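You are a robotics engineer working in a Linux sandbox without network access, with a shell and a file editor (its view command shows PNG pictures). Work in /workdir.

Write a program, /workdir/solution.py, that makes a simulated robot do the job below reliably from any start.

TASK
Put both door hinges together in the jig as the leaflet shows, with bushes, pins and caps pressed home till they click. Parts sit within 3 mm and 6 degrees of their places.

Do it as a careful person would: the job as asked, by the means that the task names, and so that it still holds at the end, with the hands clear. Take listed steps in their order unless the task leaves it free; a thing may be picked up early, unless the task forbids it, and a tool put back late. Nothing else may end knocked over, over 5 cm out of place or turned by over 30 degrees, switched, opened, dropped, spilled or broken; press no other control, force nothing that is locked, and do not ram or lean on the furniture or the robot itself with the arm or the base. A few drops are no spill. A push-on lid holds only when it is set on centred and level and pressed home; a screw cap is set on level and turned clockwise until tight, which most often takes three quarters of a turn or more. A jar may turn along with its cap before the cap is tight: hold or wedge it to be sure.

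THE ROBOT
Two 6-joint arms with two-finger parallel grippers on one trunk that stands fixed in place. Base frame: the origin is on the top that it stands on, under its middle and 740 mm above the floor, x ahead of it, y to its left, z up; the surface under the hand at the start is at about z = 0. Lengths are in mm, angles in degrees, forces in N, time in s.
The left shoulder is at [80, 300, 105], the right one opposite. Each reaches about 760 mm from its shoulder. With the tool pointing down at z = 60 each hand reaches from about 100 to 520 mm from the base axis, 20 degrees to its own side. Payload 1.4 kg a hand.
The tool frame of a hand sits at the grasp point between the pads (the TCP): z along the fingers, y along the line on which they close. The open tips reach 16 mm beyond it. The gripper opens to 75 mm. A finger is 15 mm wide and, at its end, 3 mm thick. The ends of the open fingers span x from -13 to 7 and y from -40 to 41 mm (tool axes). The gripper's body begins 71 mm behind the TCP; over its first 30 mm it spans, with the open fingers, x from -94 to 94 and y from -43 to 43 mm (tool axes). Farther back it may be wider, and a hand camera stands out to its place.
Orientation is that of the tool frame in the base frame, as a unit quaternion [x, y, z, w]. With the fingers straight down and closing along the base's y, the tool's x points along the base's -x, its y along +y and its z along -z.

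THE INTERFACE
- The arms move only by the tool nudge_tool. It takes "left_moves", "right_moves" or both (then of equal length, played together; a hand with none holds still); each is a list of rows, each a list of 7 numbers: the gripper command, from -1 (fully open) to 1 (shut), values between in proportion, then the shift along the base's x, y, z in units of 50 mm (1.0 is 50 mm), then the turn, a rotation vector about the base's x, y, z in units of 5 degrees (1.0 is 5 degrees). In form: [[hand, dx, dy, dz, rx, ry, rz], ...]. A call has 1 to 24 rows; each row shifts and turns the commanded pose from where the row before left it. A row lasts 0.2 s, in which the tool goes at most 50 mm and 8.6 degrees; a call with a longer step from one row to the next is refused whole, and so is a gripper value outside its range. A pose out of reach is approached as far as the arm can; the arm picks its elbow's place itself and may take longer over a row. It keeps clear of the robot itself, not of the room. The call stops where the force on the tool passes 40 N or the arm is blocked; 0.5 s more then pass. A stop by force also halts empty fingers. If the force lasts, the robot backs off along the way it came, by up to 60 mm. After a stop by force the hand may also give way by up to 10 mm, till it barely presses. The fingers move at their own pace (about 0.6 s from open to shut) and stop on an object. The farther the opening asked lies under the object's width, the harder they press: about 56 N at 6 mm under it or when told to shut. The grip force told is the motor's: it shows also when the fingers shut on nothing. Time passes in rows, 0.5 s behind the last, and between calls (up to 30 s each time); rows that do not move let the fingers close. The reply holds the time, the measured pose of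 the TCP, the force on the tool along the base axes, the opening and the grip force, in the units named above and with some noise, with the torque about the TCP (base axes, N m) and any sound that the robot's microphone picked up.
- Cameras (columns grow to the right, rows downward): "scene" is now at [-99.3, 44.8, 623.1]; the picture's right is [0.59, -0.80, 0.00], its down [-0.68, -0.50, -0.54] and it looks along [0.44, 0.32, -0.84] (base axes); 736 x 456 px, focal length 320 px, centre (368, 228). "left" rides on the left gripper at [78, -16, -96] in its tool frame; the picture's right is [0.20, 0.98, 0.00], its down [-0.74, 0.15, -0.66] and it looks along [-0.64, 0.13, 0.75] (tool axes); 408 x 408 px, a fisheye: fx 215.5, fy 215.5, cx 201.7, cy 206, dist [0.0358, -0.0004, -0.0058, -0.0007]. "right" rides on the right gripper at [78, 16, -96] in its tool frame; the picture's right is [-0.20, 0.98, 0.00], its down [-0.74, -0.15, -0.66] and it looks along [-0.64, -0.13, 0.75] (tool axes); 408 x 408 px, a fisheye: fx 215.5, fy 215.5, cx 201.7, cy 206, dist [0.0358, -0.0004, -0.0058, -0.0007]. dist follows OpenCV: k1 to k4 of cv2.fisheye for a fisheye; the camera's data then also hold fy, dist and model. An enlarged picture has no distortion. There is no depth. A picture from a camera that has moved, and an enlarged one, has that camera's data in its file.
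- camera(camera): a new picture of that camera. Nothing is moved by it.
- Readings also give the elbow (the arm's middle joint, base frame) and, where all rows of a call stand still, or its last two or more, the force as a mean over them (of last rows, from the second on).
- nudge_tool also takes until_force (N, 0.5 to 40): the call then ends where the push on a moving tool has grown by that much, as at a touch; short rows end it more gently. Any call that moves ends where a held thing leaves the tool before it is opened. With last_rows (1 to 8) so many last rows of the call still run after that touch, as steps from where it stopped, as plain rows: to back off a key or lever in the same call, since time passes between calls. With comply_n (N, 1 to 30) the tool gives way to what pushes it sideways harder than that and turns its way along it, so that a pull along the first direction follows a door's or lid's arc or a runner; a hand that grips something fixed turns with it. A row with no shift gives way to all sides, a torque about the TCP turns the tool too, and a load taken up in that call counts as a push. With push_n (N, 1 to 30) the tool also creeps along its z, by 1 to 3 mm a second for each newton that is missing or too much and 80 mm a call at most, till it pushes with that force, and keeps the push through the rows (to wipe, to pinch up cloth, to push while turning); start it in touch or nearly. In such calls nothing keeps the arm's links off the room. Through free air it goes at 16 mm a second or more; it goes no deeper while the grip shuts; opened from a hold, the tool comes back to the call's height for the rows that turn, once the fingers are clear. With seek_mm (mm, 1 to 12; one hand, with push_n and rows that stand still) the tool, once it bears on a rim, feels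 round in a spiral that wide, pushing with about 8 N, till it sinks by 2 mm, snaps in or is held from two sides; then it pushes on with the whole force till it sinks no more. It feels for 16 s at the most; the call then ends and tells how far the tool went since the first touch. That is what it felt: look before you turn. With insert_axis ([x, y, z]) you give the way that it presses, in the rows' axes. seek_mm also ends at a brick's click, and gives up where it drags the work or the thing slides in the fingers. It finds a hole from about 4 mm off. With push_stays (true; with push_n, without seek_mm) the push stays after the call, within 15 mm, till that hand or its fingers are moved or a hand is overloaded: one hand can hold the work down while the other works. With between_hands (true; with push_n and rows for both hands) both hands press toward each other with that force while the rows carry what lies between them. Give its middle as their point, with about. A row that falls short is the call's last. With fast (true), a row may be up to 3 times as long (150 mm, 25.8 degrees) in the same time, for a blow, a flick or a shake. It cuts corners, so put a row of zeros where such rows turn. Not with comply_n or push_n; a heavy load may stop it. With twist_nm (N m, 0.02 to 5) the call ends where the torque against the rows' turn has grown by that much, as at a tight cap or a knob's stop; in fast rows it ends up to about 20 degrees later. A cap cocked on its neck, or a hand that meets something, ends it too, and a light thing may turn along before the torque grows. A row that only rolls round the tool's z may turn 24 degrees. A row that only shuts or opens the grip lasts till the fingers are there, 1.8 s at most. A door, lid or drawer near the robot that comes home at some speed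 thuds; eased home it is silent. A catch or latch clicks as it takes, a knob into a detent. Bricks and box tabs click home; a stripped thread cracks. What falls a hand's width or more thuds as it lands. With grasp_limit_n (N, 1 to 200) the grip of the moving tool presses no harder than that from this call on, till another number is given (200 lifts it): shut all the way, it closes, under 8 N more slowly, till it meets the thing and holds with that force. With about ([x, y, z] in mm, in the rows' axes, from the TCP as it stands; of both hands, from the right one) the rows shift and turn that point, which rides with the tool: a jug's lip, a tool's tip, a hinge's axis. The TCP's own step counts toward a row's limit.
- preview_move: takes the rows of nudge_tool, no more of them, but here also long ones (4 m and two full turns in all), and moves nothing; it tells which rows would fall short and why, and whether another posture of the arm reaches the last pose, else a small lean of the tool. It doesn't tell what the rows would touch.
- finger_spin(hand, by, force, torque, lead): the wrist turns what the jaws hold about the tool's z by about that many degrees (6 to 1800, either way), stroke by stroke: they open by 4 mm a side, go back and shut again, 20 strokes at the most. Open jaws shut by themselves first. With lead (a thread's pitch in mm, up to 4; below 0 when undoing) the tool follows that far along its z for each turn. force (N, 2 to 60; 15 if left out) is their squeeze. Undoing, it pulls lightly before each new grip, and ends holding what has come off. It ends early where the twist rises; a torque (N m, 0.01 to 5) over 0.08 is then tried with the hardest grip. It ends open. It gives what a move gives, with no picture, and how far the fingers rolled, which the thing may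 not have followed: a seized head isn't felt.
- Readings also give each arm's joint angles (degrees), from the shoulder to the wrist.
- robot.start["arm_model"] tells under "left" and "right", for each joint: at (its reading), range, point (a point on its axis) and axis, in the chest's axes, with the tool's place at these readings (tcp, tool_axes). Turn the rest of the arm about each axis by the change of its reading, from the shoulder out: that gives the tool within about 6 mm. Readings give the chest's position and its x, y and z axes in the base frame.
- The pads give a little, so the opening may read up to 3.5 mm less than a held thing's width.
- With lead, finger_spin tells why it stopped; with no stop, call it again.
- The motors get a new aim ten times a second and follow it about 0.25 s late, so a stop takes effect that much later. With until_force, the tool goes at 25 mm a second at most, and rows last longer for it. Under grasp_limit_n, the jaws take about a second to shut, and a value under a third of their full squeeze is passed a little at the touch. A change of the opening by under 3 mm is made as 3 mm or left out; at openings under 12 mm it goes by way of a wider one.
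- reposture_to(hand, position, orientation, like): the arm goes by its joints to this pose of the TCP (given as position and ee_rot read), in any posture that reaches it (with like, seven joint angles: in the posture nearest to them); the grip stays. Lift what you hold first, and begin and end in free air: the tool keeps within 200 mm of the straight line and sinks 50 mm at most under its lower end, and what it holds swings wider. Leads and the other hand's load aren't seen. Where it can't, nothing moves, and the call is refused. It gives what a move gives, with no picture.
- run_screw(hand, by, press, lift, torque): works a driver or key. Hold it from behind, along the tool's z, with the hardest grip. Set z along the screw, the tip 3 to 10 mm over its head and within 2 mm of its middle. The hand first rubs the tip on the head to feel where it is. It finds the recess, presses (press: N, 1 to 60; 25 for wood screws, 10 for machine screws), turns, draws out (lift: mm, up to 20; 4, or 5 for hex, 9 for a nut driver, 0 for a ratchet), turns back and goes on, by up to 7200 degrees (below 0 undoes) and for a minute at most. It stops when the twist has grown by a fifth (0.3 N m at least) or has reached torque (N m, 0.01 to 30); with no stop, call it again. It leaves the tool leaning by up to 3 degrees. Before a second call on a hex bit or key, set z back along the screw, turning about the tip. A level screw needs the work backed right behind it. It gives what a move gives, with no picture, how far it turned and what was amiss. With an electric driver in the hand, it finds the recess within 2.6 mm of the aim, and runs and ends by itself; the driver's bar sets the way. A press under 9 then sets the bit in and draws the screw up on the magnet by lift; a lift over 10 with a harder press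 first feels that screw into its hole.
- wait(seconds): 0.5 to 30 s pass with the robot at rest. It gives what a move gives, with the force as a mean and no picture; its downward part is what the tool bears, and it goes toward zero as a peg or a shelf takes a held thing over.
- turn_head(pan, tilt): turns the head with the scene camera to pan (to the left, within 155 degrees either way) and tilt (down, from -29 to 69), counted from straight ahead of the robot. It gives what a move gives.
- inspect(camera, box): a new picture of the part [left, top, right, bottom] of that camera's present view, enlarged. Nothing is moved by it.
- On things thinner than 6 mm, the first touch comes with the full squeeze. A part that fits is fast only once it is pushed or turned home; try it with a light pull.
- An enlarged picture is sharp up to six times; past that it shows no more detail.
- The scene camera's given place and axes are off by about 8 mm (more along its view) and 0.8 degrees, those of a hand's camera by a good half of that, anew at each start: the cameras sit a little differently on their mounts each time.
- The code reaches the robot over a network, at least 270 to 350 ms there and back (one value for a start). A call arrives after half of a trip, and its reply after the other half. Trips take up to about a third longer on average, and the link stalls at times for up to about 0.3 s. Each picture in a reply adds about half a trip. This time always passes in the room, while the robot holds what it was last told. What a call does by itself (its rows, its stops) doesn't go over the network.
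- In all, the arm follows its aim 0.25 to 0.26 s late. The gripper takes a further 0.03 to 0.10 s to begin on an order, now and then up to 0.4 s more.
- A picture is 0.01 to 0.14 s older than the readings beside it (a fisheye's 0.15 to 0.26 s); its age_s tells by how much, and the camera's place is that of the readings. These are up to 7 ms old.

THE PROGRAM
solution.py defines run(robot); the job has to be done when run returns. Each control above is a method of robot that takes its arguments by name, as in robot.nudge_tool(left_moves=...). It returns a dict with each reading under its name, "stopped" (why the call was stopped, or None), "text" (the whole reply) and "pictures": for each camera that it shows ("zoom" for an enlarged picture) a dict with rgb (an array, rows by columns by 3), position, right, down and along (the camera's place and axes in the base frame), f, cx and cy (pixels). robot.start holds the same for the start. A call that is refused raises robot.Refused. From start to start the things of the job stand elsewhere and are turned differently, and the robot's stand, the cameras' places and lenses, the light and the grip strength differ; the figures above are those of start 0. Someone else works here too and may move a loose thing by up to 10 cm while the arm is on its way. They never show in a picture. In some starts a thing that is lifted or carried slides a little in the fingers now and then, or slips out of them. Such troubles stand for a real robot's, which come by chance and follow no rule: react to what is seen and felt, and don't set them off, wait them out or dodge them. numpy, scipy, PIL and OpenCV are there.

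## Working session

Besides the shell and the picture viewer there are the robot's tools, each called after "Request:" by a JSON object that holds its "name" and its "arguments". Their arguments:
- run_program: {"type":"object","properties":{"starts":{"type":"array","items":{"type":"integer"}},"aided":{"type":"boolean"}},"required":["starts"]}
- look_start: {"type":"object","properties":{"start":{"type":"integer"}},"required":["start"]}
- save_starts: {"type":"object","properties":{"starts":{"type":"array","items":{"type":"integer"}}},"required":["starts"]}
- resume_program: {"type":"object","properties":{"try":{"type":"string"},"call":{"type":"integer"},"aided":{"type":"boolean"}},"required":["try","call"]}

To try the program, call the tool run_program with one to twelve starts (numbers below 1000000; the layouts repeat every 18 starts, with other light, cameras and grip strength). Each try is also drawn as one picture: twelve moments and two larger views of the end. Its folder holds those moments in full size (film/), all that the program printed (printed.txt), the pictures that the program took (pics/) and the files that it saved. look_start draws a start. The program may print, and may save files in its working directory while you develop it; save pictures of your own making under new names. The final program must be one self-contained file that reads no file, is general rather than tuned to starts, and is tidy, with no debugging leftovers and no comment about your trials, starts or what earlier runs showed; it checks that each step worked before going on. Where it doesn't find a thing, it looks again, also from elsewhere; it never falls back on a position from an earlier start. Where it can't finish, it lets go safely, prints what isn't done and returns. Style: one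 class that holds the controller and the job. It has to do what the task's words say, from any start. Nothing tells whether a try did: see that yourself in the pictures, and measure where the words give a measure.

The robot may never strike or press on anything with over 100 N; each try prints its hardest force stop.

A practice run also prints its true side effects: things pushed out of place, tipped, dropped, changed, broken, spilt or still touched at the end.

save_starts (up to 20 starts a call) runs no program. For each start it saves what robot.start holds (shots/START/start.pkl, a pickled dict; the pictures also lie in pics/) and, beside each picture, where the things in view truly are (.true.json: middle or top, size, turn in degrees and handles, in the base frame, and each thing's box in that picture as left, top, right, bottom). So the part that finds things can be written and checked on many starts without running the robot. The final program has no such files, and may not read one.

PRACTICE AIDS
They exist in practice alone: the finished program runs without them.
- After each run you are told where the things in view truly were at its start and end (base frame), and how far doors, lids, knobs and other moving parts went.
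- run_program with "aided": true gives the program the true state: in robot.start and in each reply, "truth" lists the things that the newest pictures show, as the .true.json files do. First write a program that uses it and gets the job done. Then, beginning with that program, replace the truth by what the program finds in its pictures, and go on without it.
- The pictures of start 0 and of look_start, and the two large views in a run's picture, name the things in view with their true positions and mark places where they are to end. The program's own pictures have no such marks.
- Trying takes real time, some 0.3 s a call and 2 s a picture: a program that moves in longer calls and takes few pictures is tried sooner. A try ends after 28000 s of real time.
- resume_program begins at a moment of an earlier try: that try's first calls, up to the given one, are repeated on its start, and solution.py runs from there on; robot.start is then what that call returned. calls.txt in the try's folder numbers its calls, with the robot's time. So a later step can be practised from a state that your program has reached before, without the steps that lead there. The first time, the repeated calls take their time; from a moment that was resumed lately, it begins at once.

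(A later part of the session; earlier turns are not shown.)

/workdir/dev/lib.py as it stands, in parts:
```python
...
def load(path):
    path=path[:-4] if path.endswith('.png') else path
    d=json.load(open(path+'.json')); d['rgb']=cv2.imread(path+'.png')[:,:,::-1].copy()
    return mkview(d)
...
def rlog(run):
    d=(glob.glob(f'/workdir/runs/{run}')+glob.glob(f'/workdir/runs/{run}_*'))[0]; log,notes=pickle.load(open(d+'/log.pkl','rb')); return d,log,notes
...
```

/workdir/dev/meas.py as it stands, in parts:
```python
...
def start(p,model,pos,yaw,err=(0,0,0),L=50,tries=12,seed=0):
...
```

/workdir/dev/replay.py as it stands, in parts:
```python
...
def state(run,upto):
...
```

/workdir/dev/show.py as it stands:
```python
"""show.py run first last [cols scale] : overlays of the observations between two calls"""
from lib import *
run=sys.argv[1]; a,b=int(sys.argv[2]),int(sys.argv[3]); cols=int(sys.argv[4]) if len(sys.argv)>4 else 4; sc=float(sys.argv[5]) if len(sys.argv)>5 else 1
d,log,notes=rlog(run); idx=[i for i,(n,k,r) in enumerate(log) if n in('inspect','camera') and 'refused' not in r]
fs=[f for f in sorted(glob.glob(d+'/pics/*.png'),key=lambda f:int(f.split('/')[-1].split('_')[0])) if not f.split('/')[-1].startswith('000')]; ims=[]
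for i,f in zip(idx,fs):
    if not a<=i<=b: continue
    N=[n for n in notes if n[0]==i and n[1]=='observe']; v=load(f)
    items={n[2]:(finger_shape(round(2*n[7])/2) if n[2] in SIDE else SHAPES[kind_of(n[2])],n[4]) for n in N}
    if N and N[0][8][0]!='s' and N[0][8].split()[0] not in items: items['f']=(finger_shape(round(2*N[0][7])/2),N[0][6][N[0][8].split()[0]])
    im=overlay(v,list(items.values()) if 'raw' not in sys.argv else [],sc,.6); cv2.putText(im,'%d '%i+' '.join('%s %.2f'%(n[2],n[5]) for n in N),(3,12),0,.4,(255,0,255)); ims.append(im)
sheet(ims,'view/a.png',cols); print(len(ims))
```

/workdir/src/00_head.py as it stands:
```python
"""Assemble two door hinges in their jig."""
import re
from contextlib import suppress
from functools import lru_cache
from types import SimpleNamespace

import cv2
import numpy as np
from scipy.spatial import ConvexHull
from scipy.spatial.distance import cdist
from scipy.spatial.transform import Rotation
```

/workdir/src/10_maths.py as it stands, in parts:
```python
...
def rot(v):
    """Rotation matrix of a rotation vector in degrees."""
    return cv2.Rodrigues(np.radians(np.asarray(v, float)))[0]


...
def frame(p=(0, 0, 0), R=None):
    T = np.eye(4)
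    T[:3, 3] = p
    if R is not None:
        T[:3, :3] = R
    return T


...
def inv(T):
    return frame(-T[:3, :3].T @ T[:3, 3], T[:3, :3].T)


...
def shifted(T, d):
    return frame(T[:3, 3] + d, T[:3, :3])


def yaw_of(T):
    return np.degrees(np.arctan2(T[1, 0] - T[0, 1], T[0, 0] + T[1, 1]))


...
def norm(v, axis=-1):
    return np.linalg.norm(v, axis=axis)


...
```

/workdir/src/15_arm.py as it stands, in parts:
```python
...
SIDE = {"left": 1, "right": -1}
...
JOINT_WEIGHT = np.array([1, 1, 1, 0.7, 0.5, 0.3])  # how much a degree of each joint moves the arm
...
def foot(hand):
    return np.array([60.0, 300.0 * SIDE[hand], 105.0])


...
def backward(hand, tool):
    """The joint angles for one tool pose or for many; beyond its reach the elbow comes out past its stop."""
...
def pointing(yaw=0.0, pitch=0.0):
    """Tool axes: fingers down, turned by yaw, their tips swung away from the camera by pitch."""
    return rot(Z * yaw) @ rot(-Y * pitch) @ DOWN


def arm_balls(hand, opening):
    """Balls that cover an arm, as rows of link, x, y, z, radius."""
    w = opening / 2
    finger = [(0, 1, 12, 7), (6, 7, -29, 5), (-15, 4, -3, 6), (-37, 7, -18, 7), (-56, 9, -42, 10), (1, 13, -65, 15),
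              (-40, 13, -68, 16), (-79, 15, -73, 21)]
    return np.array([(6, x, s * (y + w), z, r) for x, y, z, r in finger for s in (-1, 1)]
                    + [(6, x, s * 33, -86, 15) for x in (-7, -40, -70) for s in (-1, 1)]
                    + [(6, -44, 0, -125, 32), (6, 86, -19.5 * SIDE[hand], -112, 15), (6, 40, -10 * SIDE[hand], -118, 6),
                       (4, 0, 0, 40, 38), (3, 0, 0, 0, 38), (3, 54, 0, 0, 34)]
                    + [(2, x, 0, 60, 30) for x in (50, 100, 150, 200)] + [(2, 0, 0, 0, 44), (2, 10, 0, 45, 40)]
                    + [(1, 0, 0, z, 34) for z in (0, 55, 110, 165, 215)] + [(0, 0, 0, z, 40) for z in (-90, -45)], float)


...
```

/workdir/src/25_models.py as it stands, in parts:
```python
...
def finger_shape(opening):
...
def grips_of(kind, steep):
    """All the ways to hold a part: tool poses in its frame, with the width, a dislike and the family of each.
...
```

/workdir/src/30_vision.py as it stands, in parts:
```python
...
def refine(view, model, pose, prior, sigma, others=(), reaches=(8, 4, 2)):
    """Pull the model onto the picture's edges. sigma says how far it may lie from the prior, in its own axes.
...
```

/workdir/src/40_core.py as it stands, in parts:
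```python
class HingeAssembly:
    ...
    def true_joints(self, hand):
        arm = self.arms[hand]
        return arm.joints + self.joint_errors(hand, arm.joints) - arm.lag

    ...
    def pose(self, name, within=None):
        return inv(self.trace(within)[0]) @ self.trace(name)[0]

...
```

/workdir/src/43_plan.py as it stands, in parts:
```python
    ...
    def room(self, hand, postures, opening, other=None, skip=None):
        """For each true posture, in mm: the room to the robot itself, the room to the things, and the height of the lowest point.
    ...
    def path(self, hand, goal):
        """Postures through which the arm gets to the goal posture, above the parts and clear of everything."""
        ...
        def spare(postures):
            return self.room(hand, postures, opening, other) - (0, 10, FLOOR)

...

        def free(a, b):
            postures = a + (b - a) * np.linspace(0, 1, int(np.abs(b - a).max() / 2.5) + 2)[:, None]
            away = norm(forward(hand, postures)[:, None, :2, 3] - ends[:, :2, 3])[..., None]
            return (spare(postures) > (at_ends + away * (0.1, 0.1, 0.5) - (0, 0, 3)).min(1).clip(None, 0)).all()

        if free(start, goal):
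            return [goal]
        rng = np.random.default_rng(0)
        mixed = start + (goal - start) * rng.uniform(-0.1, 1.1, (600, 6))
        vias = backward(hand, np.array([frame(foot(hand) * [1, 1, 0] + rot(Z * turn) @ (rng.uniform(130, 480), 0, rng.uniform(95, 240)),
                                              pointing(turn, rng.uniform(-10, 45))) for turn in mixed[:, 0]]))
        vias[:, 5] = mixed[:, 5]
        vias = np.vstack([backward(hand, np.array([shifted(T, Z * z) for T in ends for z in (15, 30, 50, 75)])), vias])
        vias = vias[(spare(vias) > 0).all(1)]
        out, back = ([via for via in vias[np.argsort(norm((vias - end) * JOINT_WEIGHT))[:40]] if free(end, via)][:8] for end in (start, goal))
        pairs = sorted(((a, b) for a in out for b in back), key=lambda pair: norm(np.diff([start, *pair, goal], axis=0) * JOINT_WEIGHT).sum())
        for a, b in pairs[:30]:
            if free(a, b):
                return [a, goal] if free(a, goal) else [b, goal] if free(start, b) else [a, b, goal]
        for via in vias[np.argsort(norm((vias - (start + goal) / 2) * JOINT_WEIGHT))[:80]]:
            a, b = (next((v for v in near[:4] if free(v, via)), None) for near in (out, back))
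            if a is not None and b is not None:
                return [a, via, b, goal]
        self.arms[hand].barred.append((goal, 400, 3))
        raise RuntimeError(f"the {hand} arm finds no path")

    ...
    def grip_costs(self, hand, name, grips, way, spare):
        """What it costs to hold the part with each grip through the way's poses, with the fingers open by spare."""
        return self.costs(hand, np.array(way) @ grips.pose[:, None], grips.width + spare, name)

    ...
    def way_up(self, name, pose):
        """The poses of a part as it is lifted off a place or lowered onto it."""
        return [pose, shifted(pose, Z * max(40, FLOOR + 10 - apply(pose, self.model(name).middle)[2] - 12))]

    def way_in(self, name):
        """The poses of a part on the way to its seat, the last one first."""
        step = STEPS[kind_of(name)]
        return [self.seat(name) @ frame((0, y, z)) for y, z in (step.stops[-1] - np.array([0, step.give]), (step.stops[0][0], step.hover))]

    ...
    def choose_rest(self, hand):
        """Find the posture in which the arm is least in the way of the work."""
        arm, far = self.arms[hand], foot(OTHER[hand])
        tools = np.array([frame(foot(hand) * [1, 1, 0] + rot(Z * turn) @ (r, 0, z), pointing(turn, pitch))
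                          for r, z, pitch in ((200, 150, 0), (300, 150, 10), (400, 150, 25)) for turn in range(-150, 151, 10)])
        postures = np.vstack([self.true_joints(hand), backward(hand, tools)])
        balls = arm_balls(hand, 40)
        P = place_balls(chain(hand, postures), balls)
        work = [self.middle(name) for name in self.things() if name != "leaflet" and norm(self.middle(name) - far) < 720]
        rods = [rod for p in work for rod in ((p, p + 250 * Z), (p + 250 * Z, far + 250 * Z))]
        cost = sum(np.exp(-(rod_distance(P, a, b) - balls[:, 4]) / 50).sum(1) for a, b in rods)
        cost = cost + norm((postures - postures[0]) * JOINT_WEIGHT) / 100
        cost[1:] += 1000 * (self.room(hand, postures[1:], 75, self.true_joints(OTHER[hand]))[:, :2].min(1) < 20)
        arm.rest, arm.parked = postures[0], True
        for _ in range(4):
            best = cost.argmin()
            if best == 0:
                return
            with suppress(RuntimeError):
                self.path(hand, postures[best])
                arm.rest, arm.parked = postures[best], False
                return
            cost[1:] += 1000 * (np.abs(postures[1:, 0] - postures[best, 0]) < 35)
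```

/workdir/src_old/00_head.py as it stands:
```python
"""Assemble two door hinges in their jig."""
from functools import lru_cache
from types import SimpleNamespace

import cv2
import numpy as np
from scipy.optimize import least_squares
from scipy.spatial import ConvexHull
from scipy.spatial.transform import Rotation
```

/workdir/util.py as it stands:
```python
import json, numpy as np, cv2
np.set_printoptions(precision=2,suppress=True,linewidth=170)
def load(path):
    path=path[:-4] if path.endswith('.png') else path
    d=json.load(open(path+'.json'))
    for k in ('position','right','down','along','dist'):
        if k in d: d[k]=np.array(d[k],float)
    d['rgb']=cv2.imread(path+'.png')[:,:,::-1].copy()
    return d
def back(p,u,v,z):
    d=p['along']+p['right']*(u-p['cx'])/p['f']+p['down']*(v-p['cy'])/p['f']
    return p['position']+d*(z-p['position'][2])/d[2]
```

```bash
cd /workdir; cat dev/layouts.py; ls runs/023_start3 runs/023_start3/film | head -40; ls view
```

```text
import sys; sys.path.insert(0,'/workdir')
from util import *
import pickle,json
from kin import *
def rect(p,z,res=3,x=(-400,700),y=(-850,850)):
    X,Y=np.meshgrid(np.arange(*x,res),np.arange(*y,res),indexing='ij')
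    d=np.stack([X,Y,0*X+z],-1)-p['position']; zz=np.maximum(d@p['along'],1)
    return cv2.remap(p['rgb'],(p['cx']-.5+p['f']*(d@p['right'])/zz).astype('f4'),(p['cy']-.5+p['f']*(d@p['down'])/zz).astype('f4'),cv2.INTER_LINEAR)
out={}
tiles=[]
for s in range(18):
    d=pickle.load(open(f'shots/{s}/start.pkl','rb')); p=d['pictures']['scene']
    im=rect(p,18).astype('f4'); y=(np.minimum(im[...,0],im[...,1])-im[...,2])/(im.max(2)+10); m=(y>.4).astype('f4')
    T=np.zeros((101,101),'f4'); u,v=np.meshgrid(np.arange(-50,51)*3.,np.arange(-50,51)*3.,indexing='ij')
    best=(0,)
    for a in range(0,360,3):
        c,sn=np.cos(np.radians(a)),np.sin(np.radians(a)); X=np.abs(np.abs(c*u+sn*v)-60);Y=-sn*u+c*v
        T=((X<38)&(Y>30)&(Y<77))|((X>15)&(X<24)&(Y>-55)&(Y<30))
        K=np.where(T,1,np.where((np.abs(c*u+sn*v)<125)&(np.abs(Y)<90),-.5,0)).astype('f4')
        r=cv2.matchTemplate(m,K,cv2.TM_CCORR); i,j=np.unravel_index(r.argmax(),r.shape)
        if r.max()>best[0]: best=(r.max(),-400+(i+50)*3,-850+(j+50)*3,a)
    th={}
    for c in('scene','left','right'):
        for t in json.load(open(f'shots/{s}/pics/000_{c}.true.json'))['things']: th[(t['name'],tuple(t['centre']))]=t
    out[s]=dict(jig=best[1:],things=list(th.values()))
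    R=rot([0,0,best[3]]); o=np.array([best[1],best[2],0])
    def pol(P): return ' '.join('%s r%3.0f a%4.0f'%(h[0],np.hypot(P[0]-60,P[1]-300*g),np.degrees(np.arctan2(P[1]-300*g,P[0]-60))) for h,g in SIDE.items() if np.hypot(P[0]-60,P[1]-300*g)<600)
    print(s,best,'| knuckles',[pol(o+R@[c,16,0]) for c in(-60,60)],'| forkstart',[pol(o+R@[c,-50,0]) for c in (-60,60)])
    print('     ',[(t['name'][0],pol(t['centre'])) for t in th.values() if t['name'].endswith('leaf')], [(t['name'],t['centre'],t['yaw']) for t in th.values() if t['name']=='leaflet'])
pickle.dump(out,open('dev/layouts.pkl','wb'))
runs/023_start3:
calls.txt
film
film.png
log.pkl
log.txt
pics
printed.txt
solution.py

runs/023_start3/film:
00_0s.png
01_18s.png
02_41s.png
03_57s.png
04_75s.png
05_94s.png
06_114s.png
07_138s.png
08_167s.png
09_197s.png
10_232s.png
11_266s.png
a.png
b.png
c.png
m0.png
m1.png
m2.png
s0.png
s1.png
```

View /workdir/runs/023_start3/film.png

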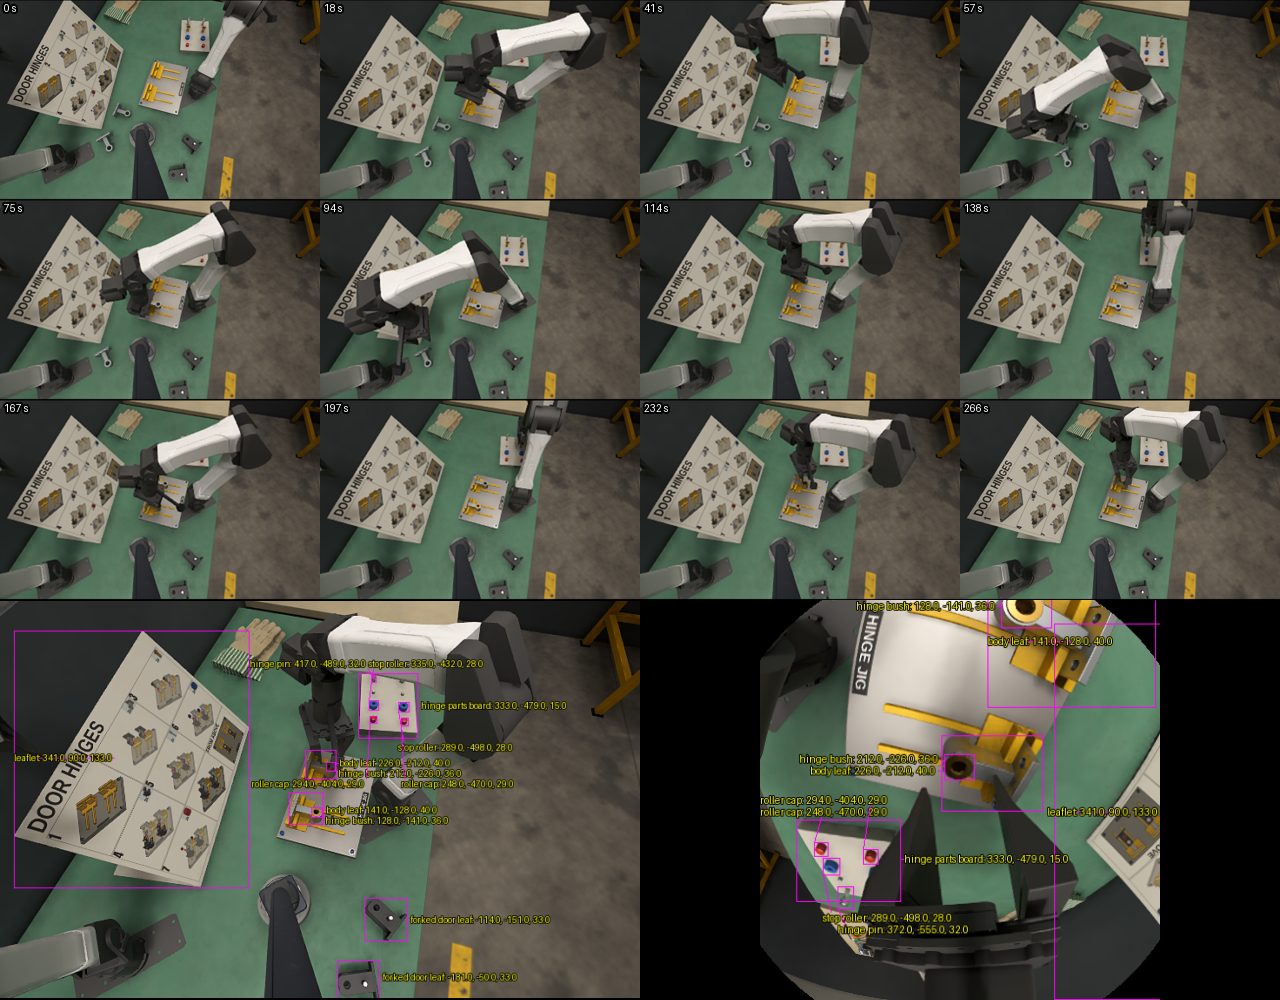

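```bash
cd /workdir/dev; cat > t.py <<'E'
from replay import *
np.set_printoptions(precision=1,suppress=True,linewidth=200)
c=state('023_start3',170)
for n in ('jig','board','leaflet','fork 0','fork 1'): print(n,c.pose(n)[:3,3],yaw_of(c.pose(n)))
print('wall',c.wall)
for h in SIDE: print(h,c.true_joints(h),c.arms[h].rest,c.pose(h)[:3,3],c.arms[h].barred)
name='fork 0'; g=grips_of('fork',False)
for name in ('fork 0','fork 1'):
  for h in SIDE:
    a=c.grip_costs(h,name,g,c.way_up(name,c.pose(name)),14); b=c.grip_costs(h,name,g,c.way_in(name),7)
    print(name,h,np.isfinite(a).sum(),np.isfinite(b).sum(),np.isfinite(a+b).sum())
    if np.isfinite(a).any():
        k=np.argmin(a+g.dislike); print(backward(h,c.way_up(name,c.pose(name))[1]@g.pose[k]))
E
python3 t.py
```

```text
jig [ 156.42 -194.52   -0.  ] -44.82340039796935
board [ 327.11 -483.63   -0.2 ] -36.17100819628132
leaflet [349.67  95.76   1.34] -36.99125899129622
fork 0 [-176.85  -29.81    0.04] -23.06083496866452
fork 1 [-100.18 -143.08    0.03] -73.2300185262356
wall [ -0.71  -0.7    0.   424.27]
left [-10.13  -9.62 -15.54  87.22  -2.25 -10.56] [-10.11  -9.64 -15.49  87.2   -2.24 -10.68] [299.9  242.29 291.59] []
right [ 18.09 -15.15  35.87  69.25   0.49  33.13] [-62.13  21.76 -10.39  77.95  -0.38 -61.78] [ 208.64 -224.64   89.18] [(array([130.8 ,  19.15,  -0.14,  68.78,  -4.49,  63.78]), 400, 3)]
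fork 0 left 58 67 28
[-132.38   33.61  -23.28   78.74    4.91  100.72]
fork 0 right 185 148 95
[ 139.01   15.73    4.35   71.46    4.76 -107.99]
fork 1 left 9 7 0
[-102.65   44.42  -38.32   80.08  -14.52 -104.91]
fork 1 right 247 112 55
[145.78  -4.51  26.69  64.67   3.88 -50.88]
```

```bash
cd /workdir/dev; cat > t.py <<'E'
from replay import *
import time
np.set_printoptions(precision=0,suppress=True,linewidth=200)
c=state('023_start3',170); h='right'
for turn in (80,95,105,115):
  for pitch in (0,30):
    print('turn',turn,'pitch',pitch)
    for z in (100,160,240):
        row=[]
        for r in range(100,300,20):
            q=backward(h,frame(foot(h)*[1,1,0]+rot(Z*turn)@(r,0,z),pointing(turn,pitch)))
            Q=np.tile(q,(5,1)); Q[:,5]=(-110,-60,0,60,110)
            row.append(c.room(h,Q,44,c.true_joints('left'))[:,0].max())
        print('  z',z,np.array(row))
t=time.time(); c.room(h,np.tile(q,(20,1)),44); print(time.time()-t)
t=time.time(); c.room(h,np.tile(q,(600,1)),44); print(time.time()-t)
E
python3 t.py; cat simplan.py
```

```text
turn 80 pitch 0
  z 100 [30. 43. 58. 64. 59. 46. 46. 47. 45. 42.]
  z 160 [-10.  -2.   5.  10.  14.  16.  18.  17.  16.  12.]
  z 240 [-76. -70. -65. -62. -60. -59. -59. -62. -66. -73.]
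turn 80 pitch 30
  z 100 [-2. 12. 28. 46. 63. 75. 61. 48. 45. 43.]
  z 160 [38. 54. 67. 79. 94. 87. 74. 69. 64. 63.]
  z 240 [-10.   2.  14.  24.  34.  43.  50.  57.  62.  67.]
turn 95 pitch 0
  z 100 [ 30.  43.  49.  35.  18.   2.  -4. -12. -21.  -6.]
  z 160 [-10.  -2.   5.  10.  14.  16.  14.  -3.  -6.   5.]
  z 240 [-76. -70. -65. -62. -60. -59. -59. -62. -66. -73.]
turn 95 pitch 30
  z 100 [ -2.  12.  28.  46.  51.  36.  22.  12.   8. -11.]
  z 160 [38. 54. 67. 79. 65. 51. 40. 32. 16. -1.]
  z 240 [-10.   2.  14.  24.  34.  43.  50.  49.  33.  20.]
turn 105 pitch 0
  z 100 [ 30.  43.  33.  17.  -1. -17. -30. -34. -38. -38.]
  z 160 [-10.  -2.   5.  10.  14.  -4. -20. -24. -18. -21.]
  z 240 [-76. -70. -65. -62. -60. -59. -59. -62. -66. -73.]
turn 105 pitch 30
  z 100 [ -2.  12.  28.  46.  46.  27.  19.   1. -19. -29.]
  z 160 [ 38.  54.  67.  71.  52.  39.  19.  -0. -19. -23.]
  z 240 [-10.   2.  14.  24.  34.  43.  32.  18.   7.   3.]
turn 115 pitch 0
  z 100 [ 30.  43.  37.  18.  -1. -18. -36. -53. -45. -53.]
  z 160 [-10.  -2.   5.  10.   3. -17. -36. -55. -52. -50.]
  z 240 [-76. -70. -65. -62. -60. -59. -59. -62. -66. -73.]
turn 115 pitch 30
  z 100 [ -2.  12.  28.  46.  45.  26.  17.   2. -17. -27.]
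  z 160 [ 38.  54.  67.  69.  50.  42.  22.   3. -16. -27.]
  z 240 [-10.   2.  14.  24.  34.  43.  40.  22.   5. -13.]
0.0044345855712890625
0.061342716217041016
from lib import *
exec(''.join(open(f).read()+'\n' for f in sorted(glob.glob('/workdir/src/4*.py'))))
L=pickle.load(open('/workdir/dev/layouts.pkl','rb'))
def world(s):
    r=SimpleNamespace(start=pickle.load(open(f'/workdir/shots/{s}/start.pkl','rb'))); d=HingeAssembly(r); J=flat(*L[s]['jig'][:2],0,L[s]['jig'][2]); sg=(1,)*6
    d.declare('jig',None,J,sg); c={}
    for t in L[s]['things']:
        k={'body leaf':'body','forked door leaf':'fork','hinge parts board':'board','leaflet':'leaflet'}.get(t['name'])
        if not k: continue
        T=flat(*t['centre'][:2],0,t['yaw'])@frame((0,{'body':-19.5,'fork':18}.get(k,0),0)); n=k if k in('board','leaflet') else '%s %d'%(k,c.setdefault(k,0)); c[k]=c.get(k,0)+1
        d.declare(n,None,T,sg)
    if 'leaflet' not in d.nodes: d.declare('leaflet',None,J@frame((0,340,0)),sg)
    for k,x,z in(('cap',-75,22),('roller',-25,22),('bush',25,22),('pin',75,5)):
        for i,y in enumerate((-40,40)): d.declare('%s %d'%(k,i),None,d.pose('board')@frame((x,y,z)),sg)
    return d
if __name__=='__main__':
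  for s in map(int,sys.argv[1:]):
    d=world(s); J=d.pose('jig'); out=[]; t=time.time()
    for k,p,ways in(('body',(15.5,14.8),[(0,0),(0,35)]),('bush',(15.5,18.6),[(0,8),(0,40)]),('fork',(15.5,10),[(0,0),(-32,0),(-32,30)]),('pin',(15.5,10.5),[(0,0),(0,55)]),('roller',(-12.6,54),[(0,0),(0,32)]),('cap',(-12.6,66),[(0,0),(0,22)])):
        for i,x in enumerate(STATIONS):
            n='%s %d'%(k,i); g=d.grips(n); A=d.pose(n); B=J@frame((x,*p))
            a={h:d.cost_at(h,n,g,[A,shifted(A,35*Z)],14) for h in SIDE}; b={h:d.cost_at(h,n,g,[B@frame((0,*w)) for w in ways],7) for h in SIDE}
            c=d.best_carry(n,g,a,b)
            if c.cost<1e9: out.append('%s%s p%.0f w%.0f c%.0f'%(n.replace(' ',''),c.hand[0].upper(),np.degrees(np.arcsin(-c.take[2,0])),c.width,c.cost))
            else: out.append('%s XX[%s]'%(n,' '.join('%d'%np.isfinite(q[h]).sum() for q in(a,b) for h in SIDE)))
            d.declare(n,None,B,(1,)*6)
    print(s,'%.0fs'%(time.time()-t),' | '.join(out))
```

```bash
cd /workdir; python3 - <<'E'
import re
s=open('src/43_plan.py').read()
a=s.index("        rng = np.random.default_rng(0)\n        mixed")
b=s.index("        self.arms[hand].barred.append((goal, 400, 3))")
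s=s[:a]+'''        low, high = sorted((start[0], goal[0]))
        draws = np.random.default_rng(0).uniform((low - 25, 110, 95, -10, -115), (high + 25, 480, 260, 55, 115), (900, 5))
        vias = backward(hand, np.array([outward(hand, turn, r, z, pitch) for turn, r, z, pitch, _ in draws]))
        vias[:, 5] = draws[:, 4]
        vias = np.vstack([backward(hand, np.array([shifted(T, Z * z) for T in ends for z in (15, 30, 50, 75)])), vias])
        margins = spare(vias)
        good = (margins > 0).all(1)
        nodes, tight = np.vstack([start, goal, vias[good]]), np.r_[0, 0, 15 / (margins[good, 0] + 5)]
        lengths = cdist(nodes * JOINT_WEIGHT, nodes * JOINT_WEIGHT) ** 1.5 * (1 + tight + tight[:, None])
        link = lru_cache(maxsize=None)(lambda i, j: free(nodes[i], nodes[j]))
        for _ in range(120):
            way, onward = [0], dijkstra(lengths, indices=1, return_predecessors=True)[1]
            while onward[way[-1]] >= 0:
                way.append(onward[way[-1]])
            blocked = [(i, j) for i, j in zip(way, way[1:]) if not link(i, j)]
            if way[-1] == 1 and not blocked:
                stops = [0]
                while stops[-1] != 1:
                    stops.append(next(j for j in way[::-1] if link(stops[-1], j)))
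                return nodes[stops[1:]]
            for i, j in blocked:
                lengths[i, j] = lengths[j, i] = np.inf
'''+s[b:]
s=s.replace('''np.array([frame(foot(hand) * [1, 1, 0] + rot(Z * turn) @ (r, 0, z), pointing(turn, pitch))
                          for r, z, pitch in''','''np.array([outward(hand, turn, r, z, pitch)
                          for r, z, pitch in''')
open('src/43_plan.py','w').write(s)
s=open('src/15_arm.py').read()
s=s.replace('''def arm_balls(''','''def outward(hand, turn, reach, height, pitch):
    """A tool pose in the arm's own plane."""
    return frame(foot(hand) * [1, 1, 0] + rot(Z * turn) @ (reach, 0, height), pointing(turn, pitch))


def arm_balls(''')
open('src/15_arm.py','w').write(s)
s=open('src/00_head.py').read()
s=s.replace("from scipy.spatial import ConvexHull","from scipy.sparse.csgraph import dijkstra\nfrom scipy.spatial import ConvexHull")
open('src/00_head.py','w').write(s)
E
cd dev; cat > t.py <<'E'
from replay import *
import time
np.set_printoptions(precision=0,suppress=True,linewidth=200)
c=state('023_start3',170); h='right'; c.arms[h].barred=[]; c.arms[h].opening=44
for g in ([139.01,15.73,4.35,71.46,4.76,-107.99],[145.78,-4.51,26.69,64.67,3.88,-50.88],[130.8 ,  19.15,  -0.14,  68.78,  -4.49,  63.78]):
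    t=time.time(); p=c.path(h,np.array(g)); print(np.array(p),time.time()-t)
E
python3 t.py; grep -v ' see ' ../runs/023_start9/log.txt | sed -n 1,45p | cut -c1-170
```

```text
[[ 133.  -35.   26.   64.    0.  -47.]
 [ 155.   -2.   -3.   71.    0.  -77.]
 [ 139.   16.    4.   71.    5. -108.]] 1.980639934539795
[[129. -24.  28.  77.   0. -33.]
 [146.  -5.  27.  65.   4. -51.]] 0.21262645721435547
[[132. -36.  29.  69.   0.  62.]
 [131.  19.  -0.  69.  -4.  64.]] 2.088315010070801
#19 pick body 0 left 11.294912084719297 6.1 [  0.   0. 180.]
#32 pick body 0 left 10.379451954191829 6.1 [  0.   0. 180.]
#40 settle [0.44 0.35 1.99]
#41 settle [0.03 0.37 1.75]
#42 settle [-0.09  0.32  1.45]
#43 settle [ 0.24 -0.12  1.47]
#44 gripped 6.8 [ 0.36  0.06 -1.28 -0.08  0.11  0.3 ]
#50 off seat [ 0.42 -1.1  43.29] 0.7497433536518483 in hand [  -1.81   48.57   49.07    0.8     1.55 -179.23]
#51 settle [-0.95 -0.13 -0.72]
#52 settle [-0.91  0.18 -1.21]
#53 settle [-1.03  0.05 -0.76]
#54 settle [-0.51  0.57 -1.57]
#55 off seat [ 0.61  0.93 18.37] 0.6551437763707593 in hand [  -1.82   48.45   49.07    0.75    1.82 -179.2 ]
#56 feed 1.2 lag -1.4 [-0.31 -1.34 -1.37] [1.2, -0.1, -1.5]
#57 feed 1.2 lag 1.4 [-0.45 -1.2   1.41] [-0.9, -2.7, 3.1]
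#58 feed 2.4 lag 2.0 [-0.19 -0.45  2.02] [-0.5, -0.9, -1.9]
#59 feed 3.6 lag 1.5 [-0.29 -0.57  1.55] [1.7, -0.7, 2.0]
#60 feed 0 lag 1.4 [-0.16 -0.46  1.37] [0.8, -3.0, 1.0]
#63 settle [ 0.91 -1.69  1.51]
#64 settle [ 0.2  -0.04 -0.16]
#65 off seat [ 1.03 -0.38 20.29] 0.6007078405008657 in hand [  -1.8    48.41   49.18    0.58    1.93 -179.19]
#66 settle [ 0.36 -1.46  0.41]
#67 settle [-0.46  0.47 -0.41]
#68 off seat [ 1.46  0.25 19.79] 0.664017765889619 in hand [  -1.8    48.41   49.23    0.52    1.97 -179.19]
#69 settle [-0.28 -0.87 -0.31]
#70 settle [0.41 0.15 0.81]
#71 off seat [ 0.33 -1.22 21.86] 0.6240567504158865 in hand [  -1.81   48.38   49.3     0.43    2.03 -179.2 ]
#72 feed 1.2 lag -3.7 [ 0.39 -0.02 -3.7 ] [-0.6, -2.2, -0.4]
#73 feed 1.2 lag 1.4 [ 0.03 -0.37  1.41] [1.6, -1.1, 4.6]
#74 feed 2.4 lag 1.3 [-0.39  0.48  1.29] [0.5, -2.5, 1.0]
#75 feed 3.6 lag 1.3 [-0.38  0.24  1.28] [0.1, -2.2, 2.5]
#76 feed 0 lag 1.3 [ 0.14 -0.09  1.28] [-0.9, -4.2, 2.1]
#79 settle [-0.29  0.26 -0.65]
#80 off seat [ 0.67  0.14 19.77] 0.3274798518191558 in hand [  -1.81   48.39   49.33    0.42    2.04 -179.19]
#81 feed 1.2 lag -1.3 [ 0.5   0.13 -1.33] [0.7, -1.0, -1.6]
#82 feed 1.2 lag 1.4 [-0.12 -0.51  1.38] [-1.2, 0.2, 3.4]
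#83 feed 2.4 lag 1.4 [-0.19 -0.36  1.4 ] [-1.4, -3.6, 3.6]
#84 feed 3.6 lag 1.7 [-0.44 -0.19  1.66] [-2.1, -2.9, 4.0]
#85 feed 0 lag 1.4 [-0.33 -0.1   1.39] [-0.9, -4.2, 0.0]
#88 settle [ 0.71 -1.25  0.89]
#89 settle [-0.49  0.85  0.09]
#90 settle [-0.33  0.21  0.71]
#91 off seat [ 0.82  0.   21.44] 0.3522945895571258 in hand [  -1.81   48.38   49.36    0.41    2.05 -179.18]
#92 feed 1.2 lag -1.1 [-0.1  -0.14 -1.15] [0.1, -1.9, -0.9]
#93 feed 1.2 lag 1.2 [-0.08 -0.81  1.16] [0.0, -0.1, 2.6]
```

```bash
cd /workdir; sed -n '/^#32 pick/,/^#57/p' runs/023_start9/log.txt | cut -c1-150; cd dev; python3 show.py 023_start9 36 65 3 0.9; cp view/a.png ../view/a.png 2>/dev/null; grep -n "body leaf" ../runs/023_start9/printed.txt | head
```

```text
#32 pick body 0 left 10.379451954191829 6.1 [  0.   0. 180.]
   #37 see body 0    found 0.66 n 262 surprise  9.2 [-6.73 -1.14  0.79  0.89  0.34  0.64]
   #39 see body 0    found 0.63 n 259 surprise  3.2 [-0.16  0.45  1.33  0.19  0.19  0.04]
   #39 see left      found 0.74 n 116 surprise 25.2 [ 3.16 -0.18 -2.15 -0.16  0.06  0.28]
#40 settle [0.44 0.35 1.99]
#41 settle [0.03 0.37 1.75]
#42 settle [-0.09  0.32  1.45]
#43 settle [ 0.24 -0.12  1.47]
#44 gripped 6.8 [ 0.36  0.06 -1.28 -0.08  0.11  0.3 ]
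   #47 see body 0    found 0.68 n 207 surprise  5.0 [-1.43 -0.75 -1.34 -0.15  0.43 -0.38]
   #50 see jig       found 0.80 n 308 surprise  8.5 [-2.83  1.75 -2.24  0.28  0.65  0.13]
   #50 see body 0    found 0.66 n 222 surprise 28.9 [ 0.01  0.52 -0.07  0.93  0.03 -0.37]
   #50 see body 0    found 0.66 n 223 surprise 14.5 [ 0.18  0.81  0.14  1.25  0.01 -0.5 ]
#50 off seat [ 0.42 -1.1  43.29] 0.7497433536518483 in hand [  -1.81   48.57   49.07    0.8     1.55 -179.23]
#51 settle [-0.95 -0.13 -0.72]
#52 settle [-0.91  0.18 -1.21]
#53 settle [-1.03  0.05 -0.76]
#54 settle [-0.51  0.57 -1.57]
   #55 see jig       found 0.81 n 358 surprise  2.6 [-0.04  0.31  0.15  0.21  0.16 -0.04]
   #55 see body 0    found 0.67 n 223 surprise  4.8 [ 0.14  0.25  0.21  0.3  -0.02 -0.05]
#55 off seat [ 0.61  0.93 18.37] 0.6551437763707593 in hand [  -1.82   48.45   49.07    0.75    1.82 -179.2 ]
#56 feed 1.2 lag -1.4 [-0.31 -1.34 -1.37] [1.2, -0.1, -1.5]
#57 feed 1.2 lag 1.4 [-0.45 -1.2   1.41] [-0.9, -2.7, 3.1]
6
```

View /workdir/view/a.png

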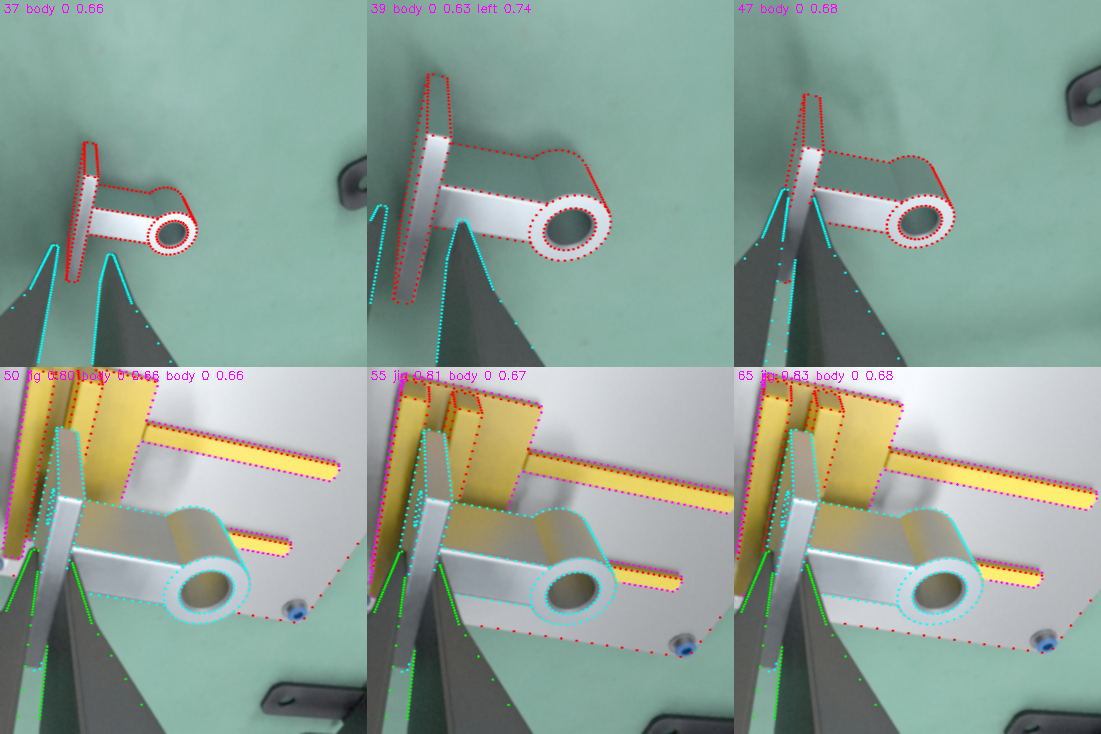

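```bash
cd /workdir/dev; cat > t.py <<'E'
from lib import *
np.set_printoptions(precision=1,suppress=True,linewidth=200)
for d in sorted(glob.glob('/workdir/runs/023_*')):
    _,log,notes=rlog(d.split('/')[-1])
    for h in SIDE:
        out=[]
        for n in notes:
            if n[1]=='observe' and n[2]==h:
                i=n[0]; eye=inv(n[4])[:3,3]
                j=max(k for k in range(i) if log[k][0]=='nudge_tool' and h+'_moves' in log[k][1])
                cmd=(1-log[j][1][h+'_moves'][-1][0])*37.5
                out.append('%.0f/%+.1f:%.1f'%(cmd,n[7]-cmd,norm(eye-[0,0,12])-135))
        if out: print(d[-8:],h[0],' '.join(out))
E
python3 t.py
```

```text
_start10 l 30/+0.0:5.9
_start10 r 40/-0.1:-6.2 30/+0.0:-7.0 20/+0.0:-6.8 36/-0.3:-7.2 36/-0.3:-7.3 44/+0.1:-6.5
3_start2 l 40/+0.1:0.9 20/-0.2:-0.8 40/-0.1:0.1 36/-0.1:0.6 36/+0.3:1.0 36/-0.3:-0.0 44/-0.3:0.9 44/-0.5:1.2 32/-0.3:0.2 32/-0.1:0.9 38/+0.0:0.8 38/-0.2:1.4 30/+0.2:0.1 30/+0.0:0.4
3_start3 r 40/-0.1:-3.1 20/+0.0:-5.8 40/-0.2:-3.1 36/+0.6:-3.6 36/-0.3:-3.9
3_start4 l 40/+0.0:-3.3 30/-0.1:-3.7
3_start4 r 40/+0.0:-8.1 30/-0.1:-8.6 36/-0.4:-8.9 36/-0.4:-9.0 44/+0.3:-6.8 44/-0.4:-8.1 32/-0.3:-8.8 32/+0.0:-8.6 38/+0.2:-7.9 38/+0.2:-8.8 30/+0.2:-9.3 30/-0.1:-8.5
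3_start6 r 40/+0.1:-6.1 30/-0.1:-6.9 40/+0.0:-5.3 36/+0.0:-6.0 36/-0.3:-6.3 44/+0.2:-6.2 44/-0.5:-5.9
3_start7 l 40/-0.1:6.9 20/+0.0:5.9 40/-0.2:6.7 36/+0.0:7.4 36/+0.3:8.0 44/-0.2:8.7 44/-0.5:7.8 32/-0.5:7.4 32/+0.1:7.3 38/+0.1:7.5 38/+0.1:6.9 30/+0.6:6.7 30/+0.0:7.2
3_start8 r 40/-0.1:-2.0 30/+0.0:-2.7 20/-0.3:-2.8 36/-0.3:-2.8 36/-0.3:-3.0
3_start9 l 40/+0.0:-5.0 20/-0.1:-6.5
```

```bash
cd /workdir/dev; cat lib.py | sed -n 1,75p | cut -c1-220 | grep -n "def " ; cat > t.py <<'E'
from lib import *
np.set_printoptions(precision=2,suppress=True,linewidth=200)
rows=[]
for d in sorted(glob.glob('/workdir/runs/02[123]_*')):
    _,log,notes=rlog(d.split('/')[-1])
    idx=[i for i,(n,k,r) in enumerate(log) if n in('inspect','camera') and 'refused' not in r]
    fs=dict(zip(idx,[f for f in sorted(glob.glob(d+'/pics/*.png'),key=lambda f:int(f.split('/')[-1].split('_')[0])) if not f.split('/')[-1].startswith('000')]))
    for h in SIDE:
        out=[]
        for n in notes:
            if n[1]=='observe' and n[2]==h and n[5]>.5:
                i=n[0]
                j=max(k for k in range(i) if log[k][0]=='nudge_tool' and h+'_moves' in log[k][1])
                cmd=(1-log[j][1][h+'_moves'][-1][0])*37.5
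                v=load(fs[i])
                f=refine(v,finger_shape(round(cmd,2)),n[4],n[4],(15,15,15,.3,.3,.3),reaches=(4,3,2,2))
                eye=inv(f.pose)[:3,3]
                out.append((cmd,n[7]-cmd,norm(eye-[0,0,12])-134.2,f.found,*eye))
        if len(out)>3:
            o=np.array(out); rows.append(o); print(d[-12:],h[0],' '.join('%.0f:%.1f'%(a[0],a[2]) for a in o))
A=np.vstack([np.c_[1/o[:,0],o[:,1],np.ones(len(o))[:,None]*np.eye(len(rows))[k]] for k,o in enumerate(rows)]); b=np.concatenate([o[:,2] for o in rows])
x=np.linalg.lstsq(A,b,rcond=None)[0]; print(x,(A@x-b).std())
E
python3 t.py
```

```text
4:def load(path):
8:def mkview(picture):
12:def zooms(run): return sorted(glob.glob(f'/workdir/runs/{run}_*/pics/*zoom.png'))
13:def overlay(view,items,sc=1,gamma=.7):
20:def sheet(ims,out,cols=4):
25:def shapefit(views,make,par,free,poses,rounds=(4,3,3,2,2),others=None,sig=(30,30,30,10,10,10),priors=None,shared=False,each=False):
52:def unfish(p,f=400,c=(204,150),size=408):
56:def rlog(run):
58:def tool_of(r,h): return frame(r[h+'_position'],Rotation.from_quat(r[h+'_ee_rot']).as_matrix())
59:def angles(r,h):
61:def jac(h,q):
64:def gtorque(h,q):
67:def observations(run):
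73:                def model(x,n=n): return finger_shape(round(2*n[7])/2) if x in SIDE else SHAPES[kind_of(x)]
s/021_start0 l 20:-6.1 40:0.0 36:-1.7 36:-0.8 44:-0.4 44:1.7 22:1.7 44:0.1 32:-1.1 32:-2.6 38:0.5 38:-0.3 30:-3.6 30:-3.1
s/021_start1 l 40:-2.1 30:-2.9 30:-5.7 30:-1.7 44:-0.6
s/021_start1 r 40:-1.6 36:-1.2 36:-2.5 44:-0.3
s/022_start1 r 40:-1.7 36:-1.1 36:-2.4 44:-1.7 44:-0.1 32:0.9 32:-0.7 38:-2.1 38:-2.2 30:-1.6
s/022_start2 l 20:0.1 40:2.0 36:1.9 36:2.1 36:2.1 36:1.1 36:2.2
s/022_start4 r 40:-7.2 30:-7.8 20:-7.7 36:-6.1 36:-8.1 36:-7.1 36:-7.0 36:-6.9 36:-7.1
s/022_start5 l 40:-4.7 20:-4.9 20:-3.0 40:-4.3 36:-5.4 36:-5.6 44:-3.3 44:-3.0 32:-3.0 32:-4.5 38:-5.3 38:-5.4 30:-7.8 30:-4.3
s/022_start6 r 40:-5.2 20:-5.7 20:-4.4 36:-3.9 36:-3.6 44:-5.8
/023_start10 r 40:-5.4 30:-6.3 20:-4.9 36:-5.2 36:-5.4 44:-5.6
s/023_start2 l 40:1.7 20:-0.6 40:1.9 36:1.9 36:-0.1 36:2.9 44:3.3 44:3.7 32:3.2 32:1.9 38:1.6 38:2.4 30:1.1 30:2.0
s/023_start3 r 40:-2.3 20:-5.2 40:-1.0 36:-4.5 36:-1.4
s/023_start4 r 40:-7.2 30:-7.8 36:-6.2 36:-6.7 44:-7.2 44:-6.0 32:-6.2 32:-7.7 38:-6.9 38:-7.6 30:-8.7 30:-7.6
s/023_start6 r 40:-5.2 30:-6.3 40:-4.9 36:-4.8 36:-3.5 44:-5.5 44:-3.6
s/023_start7 l 40:7.9 20:6.9 40:8.7 36:8.7 36:7.4 44:9.9 44:10.5 32:10.9 32:9.0 38:8.6 38:7.8 30:5.3 30:9.2
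s/023_start8 r 40:-1.1 30:-1.9 20:-0.8 36:-0.1 36:-0.2
[-65.72  -3.42   0.81  -0.48   0.29   0.69   3.25  -5.35  -2.61  -2.78  -3.78   3.47  -0.84  -5.51  -3.38  10.39   0.63] 0.7975017837263229
```

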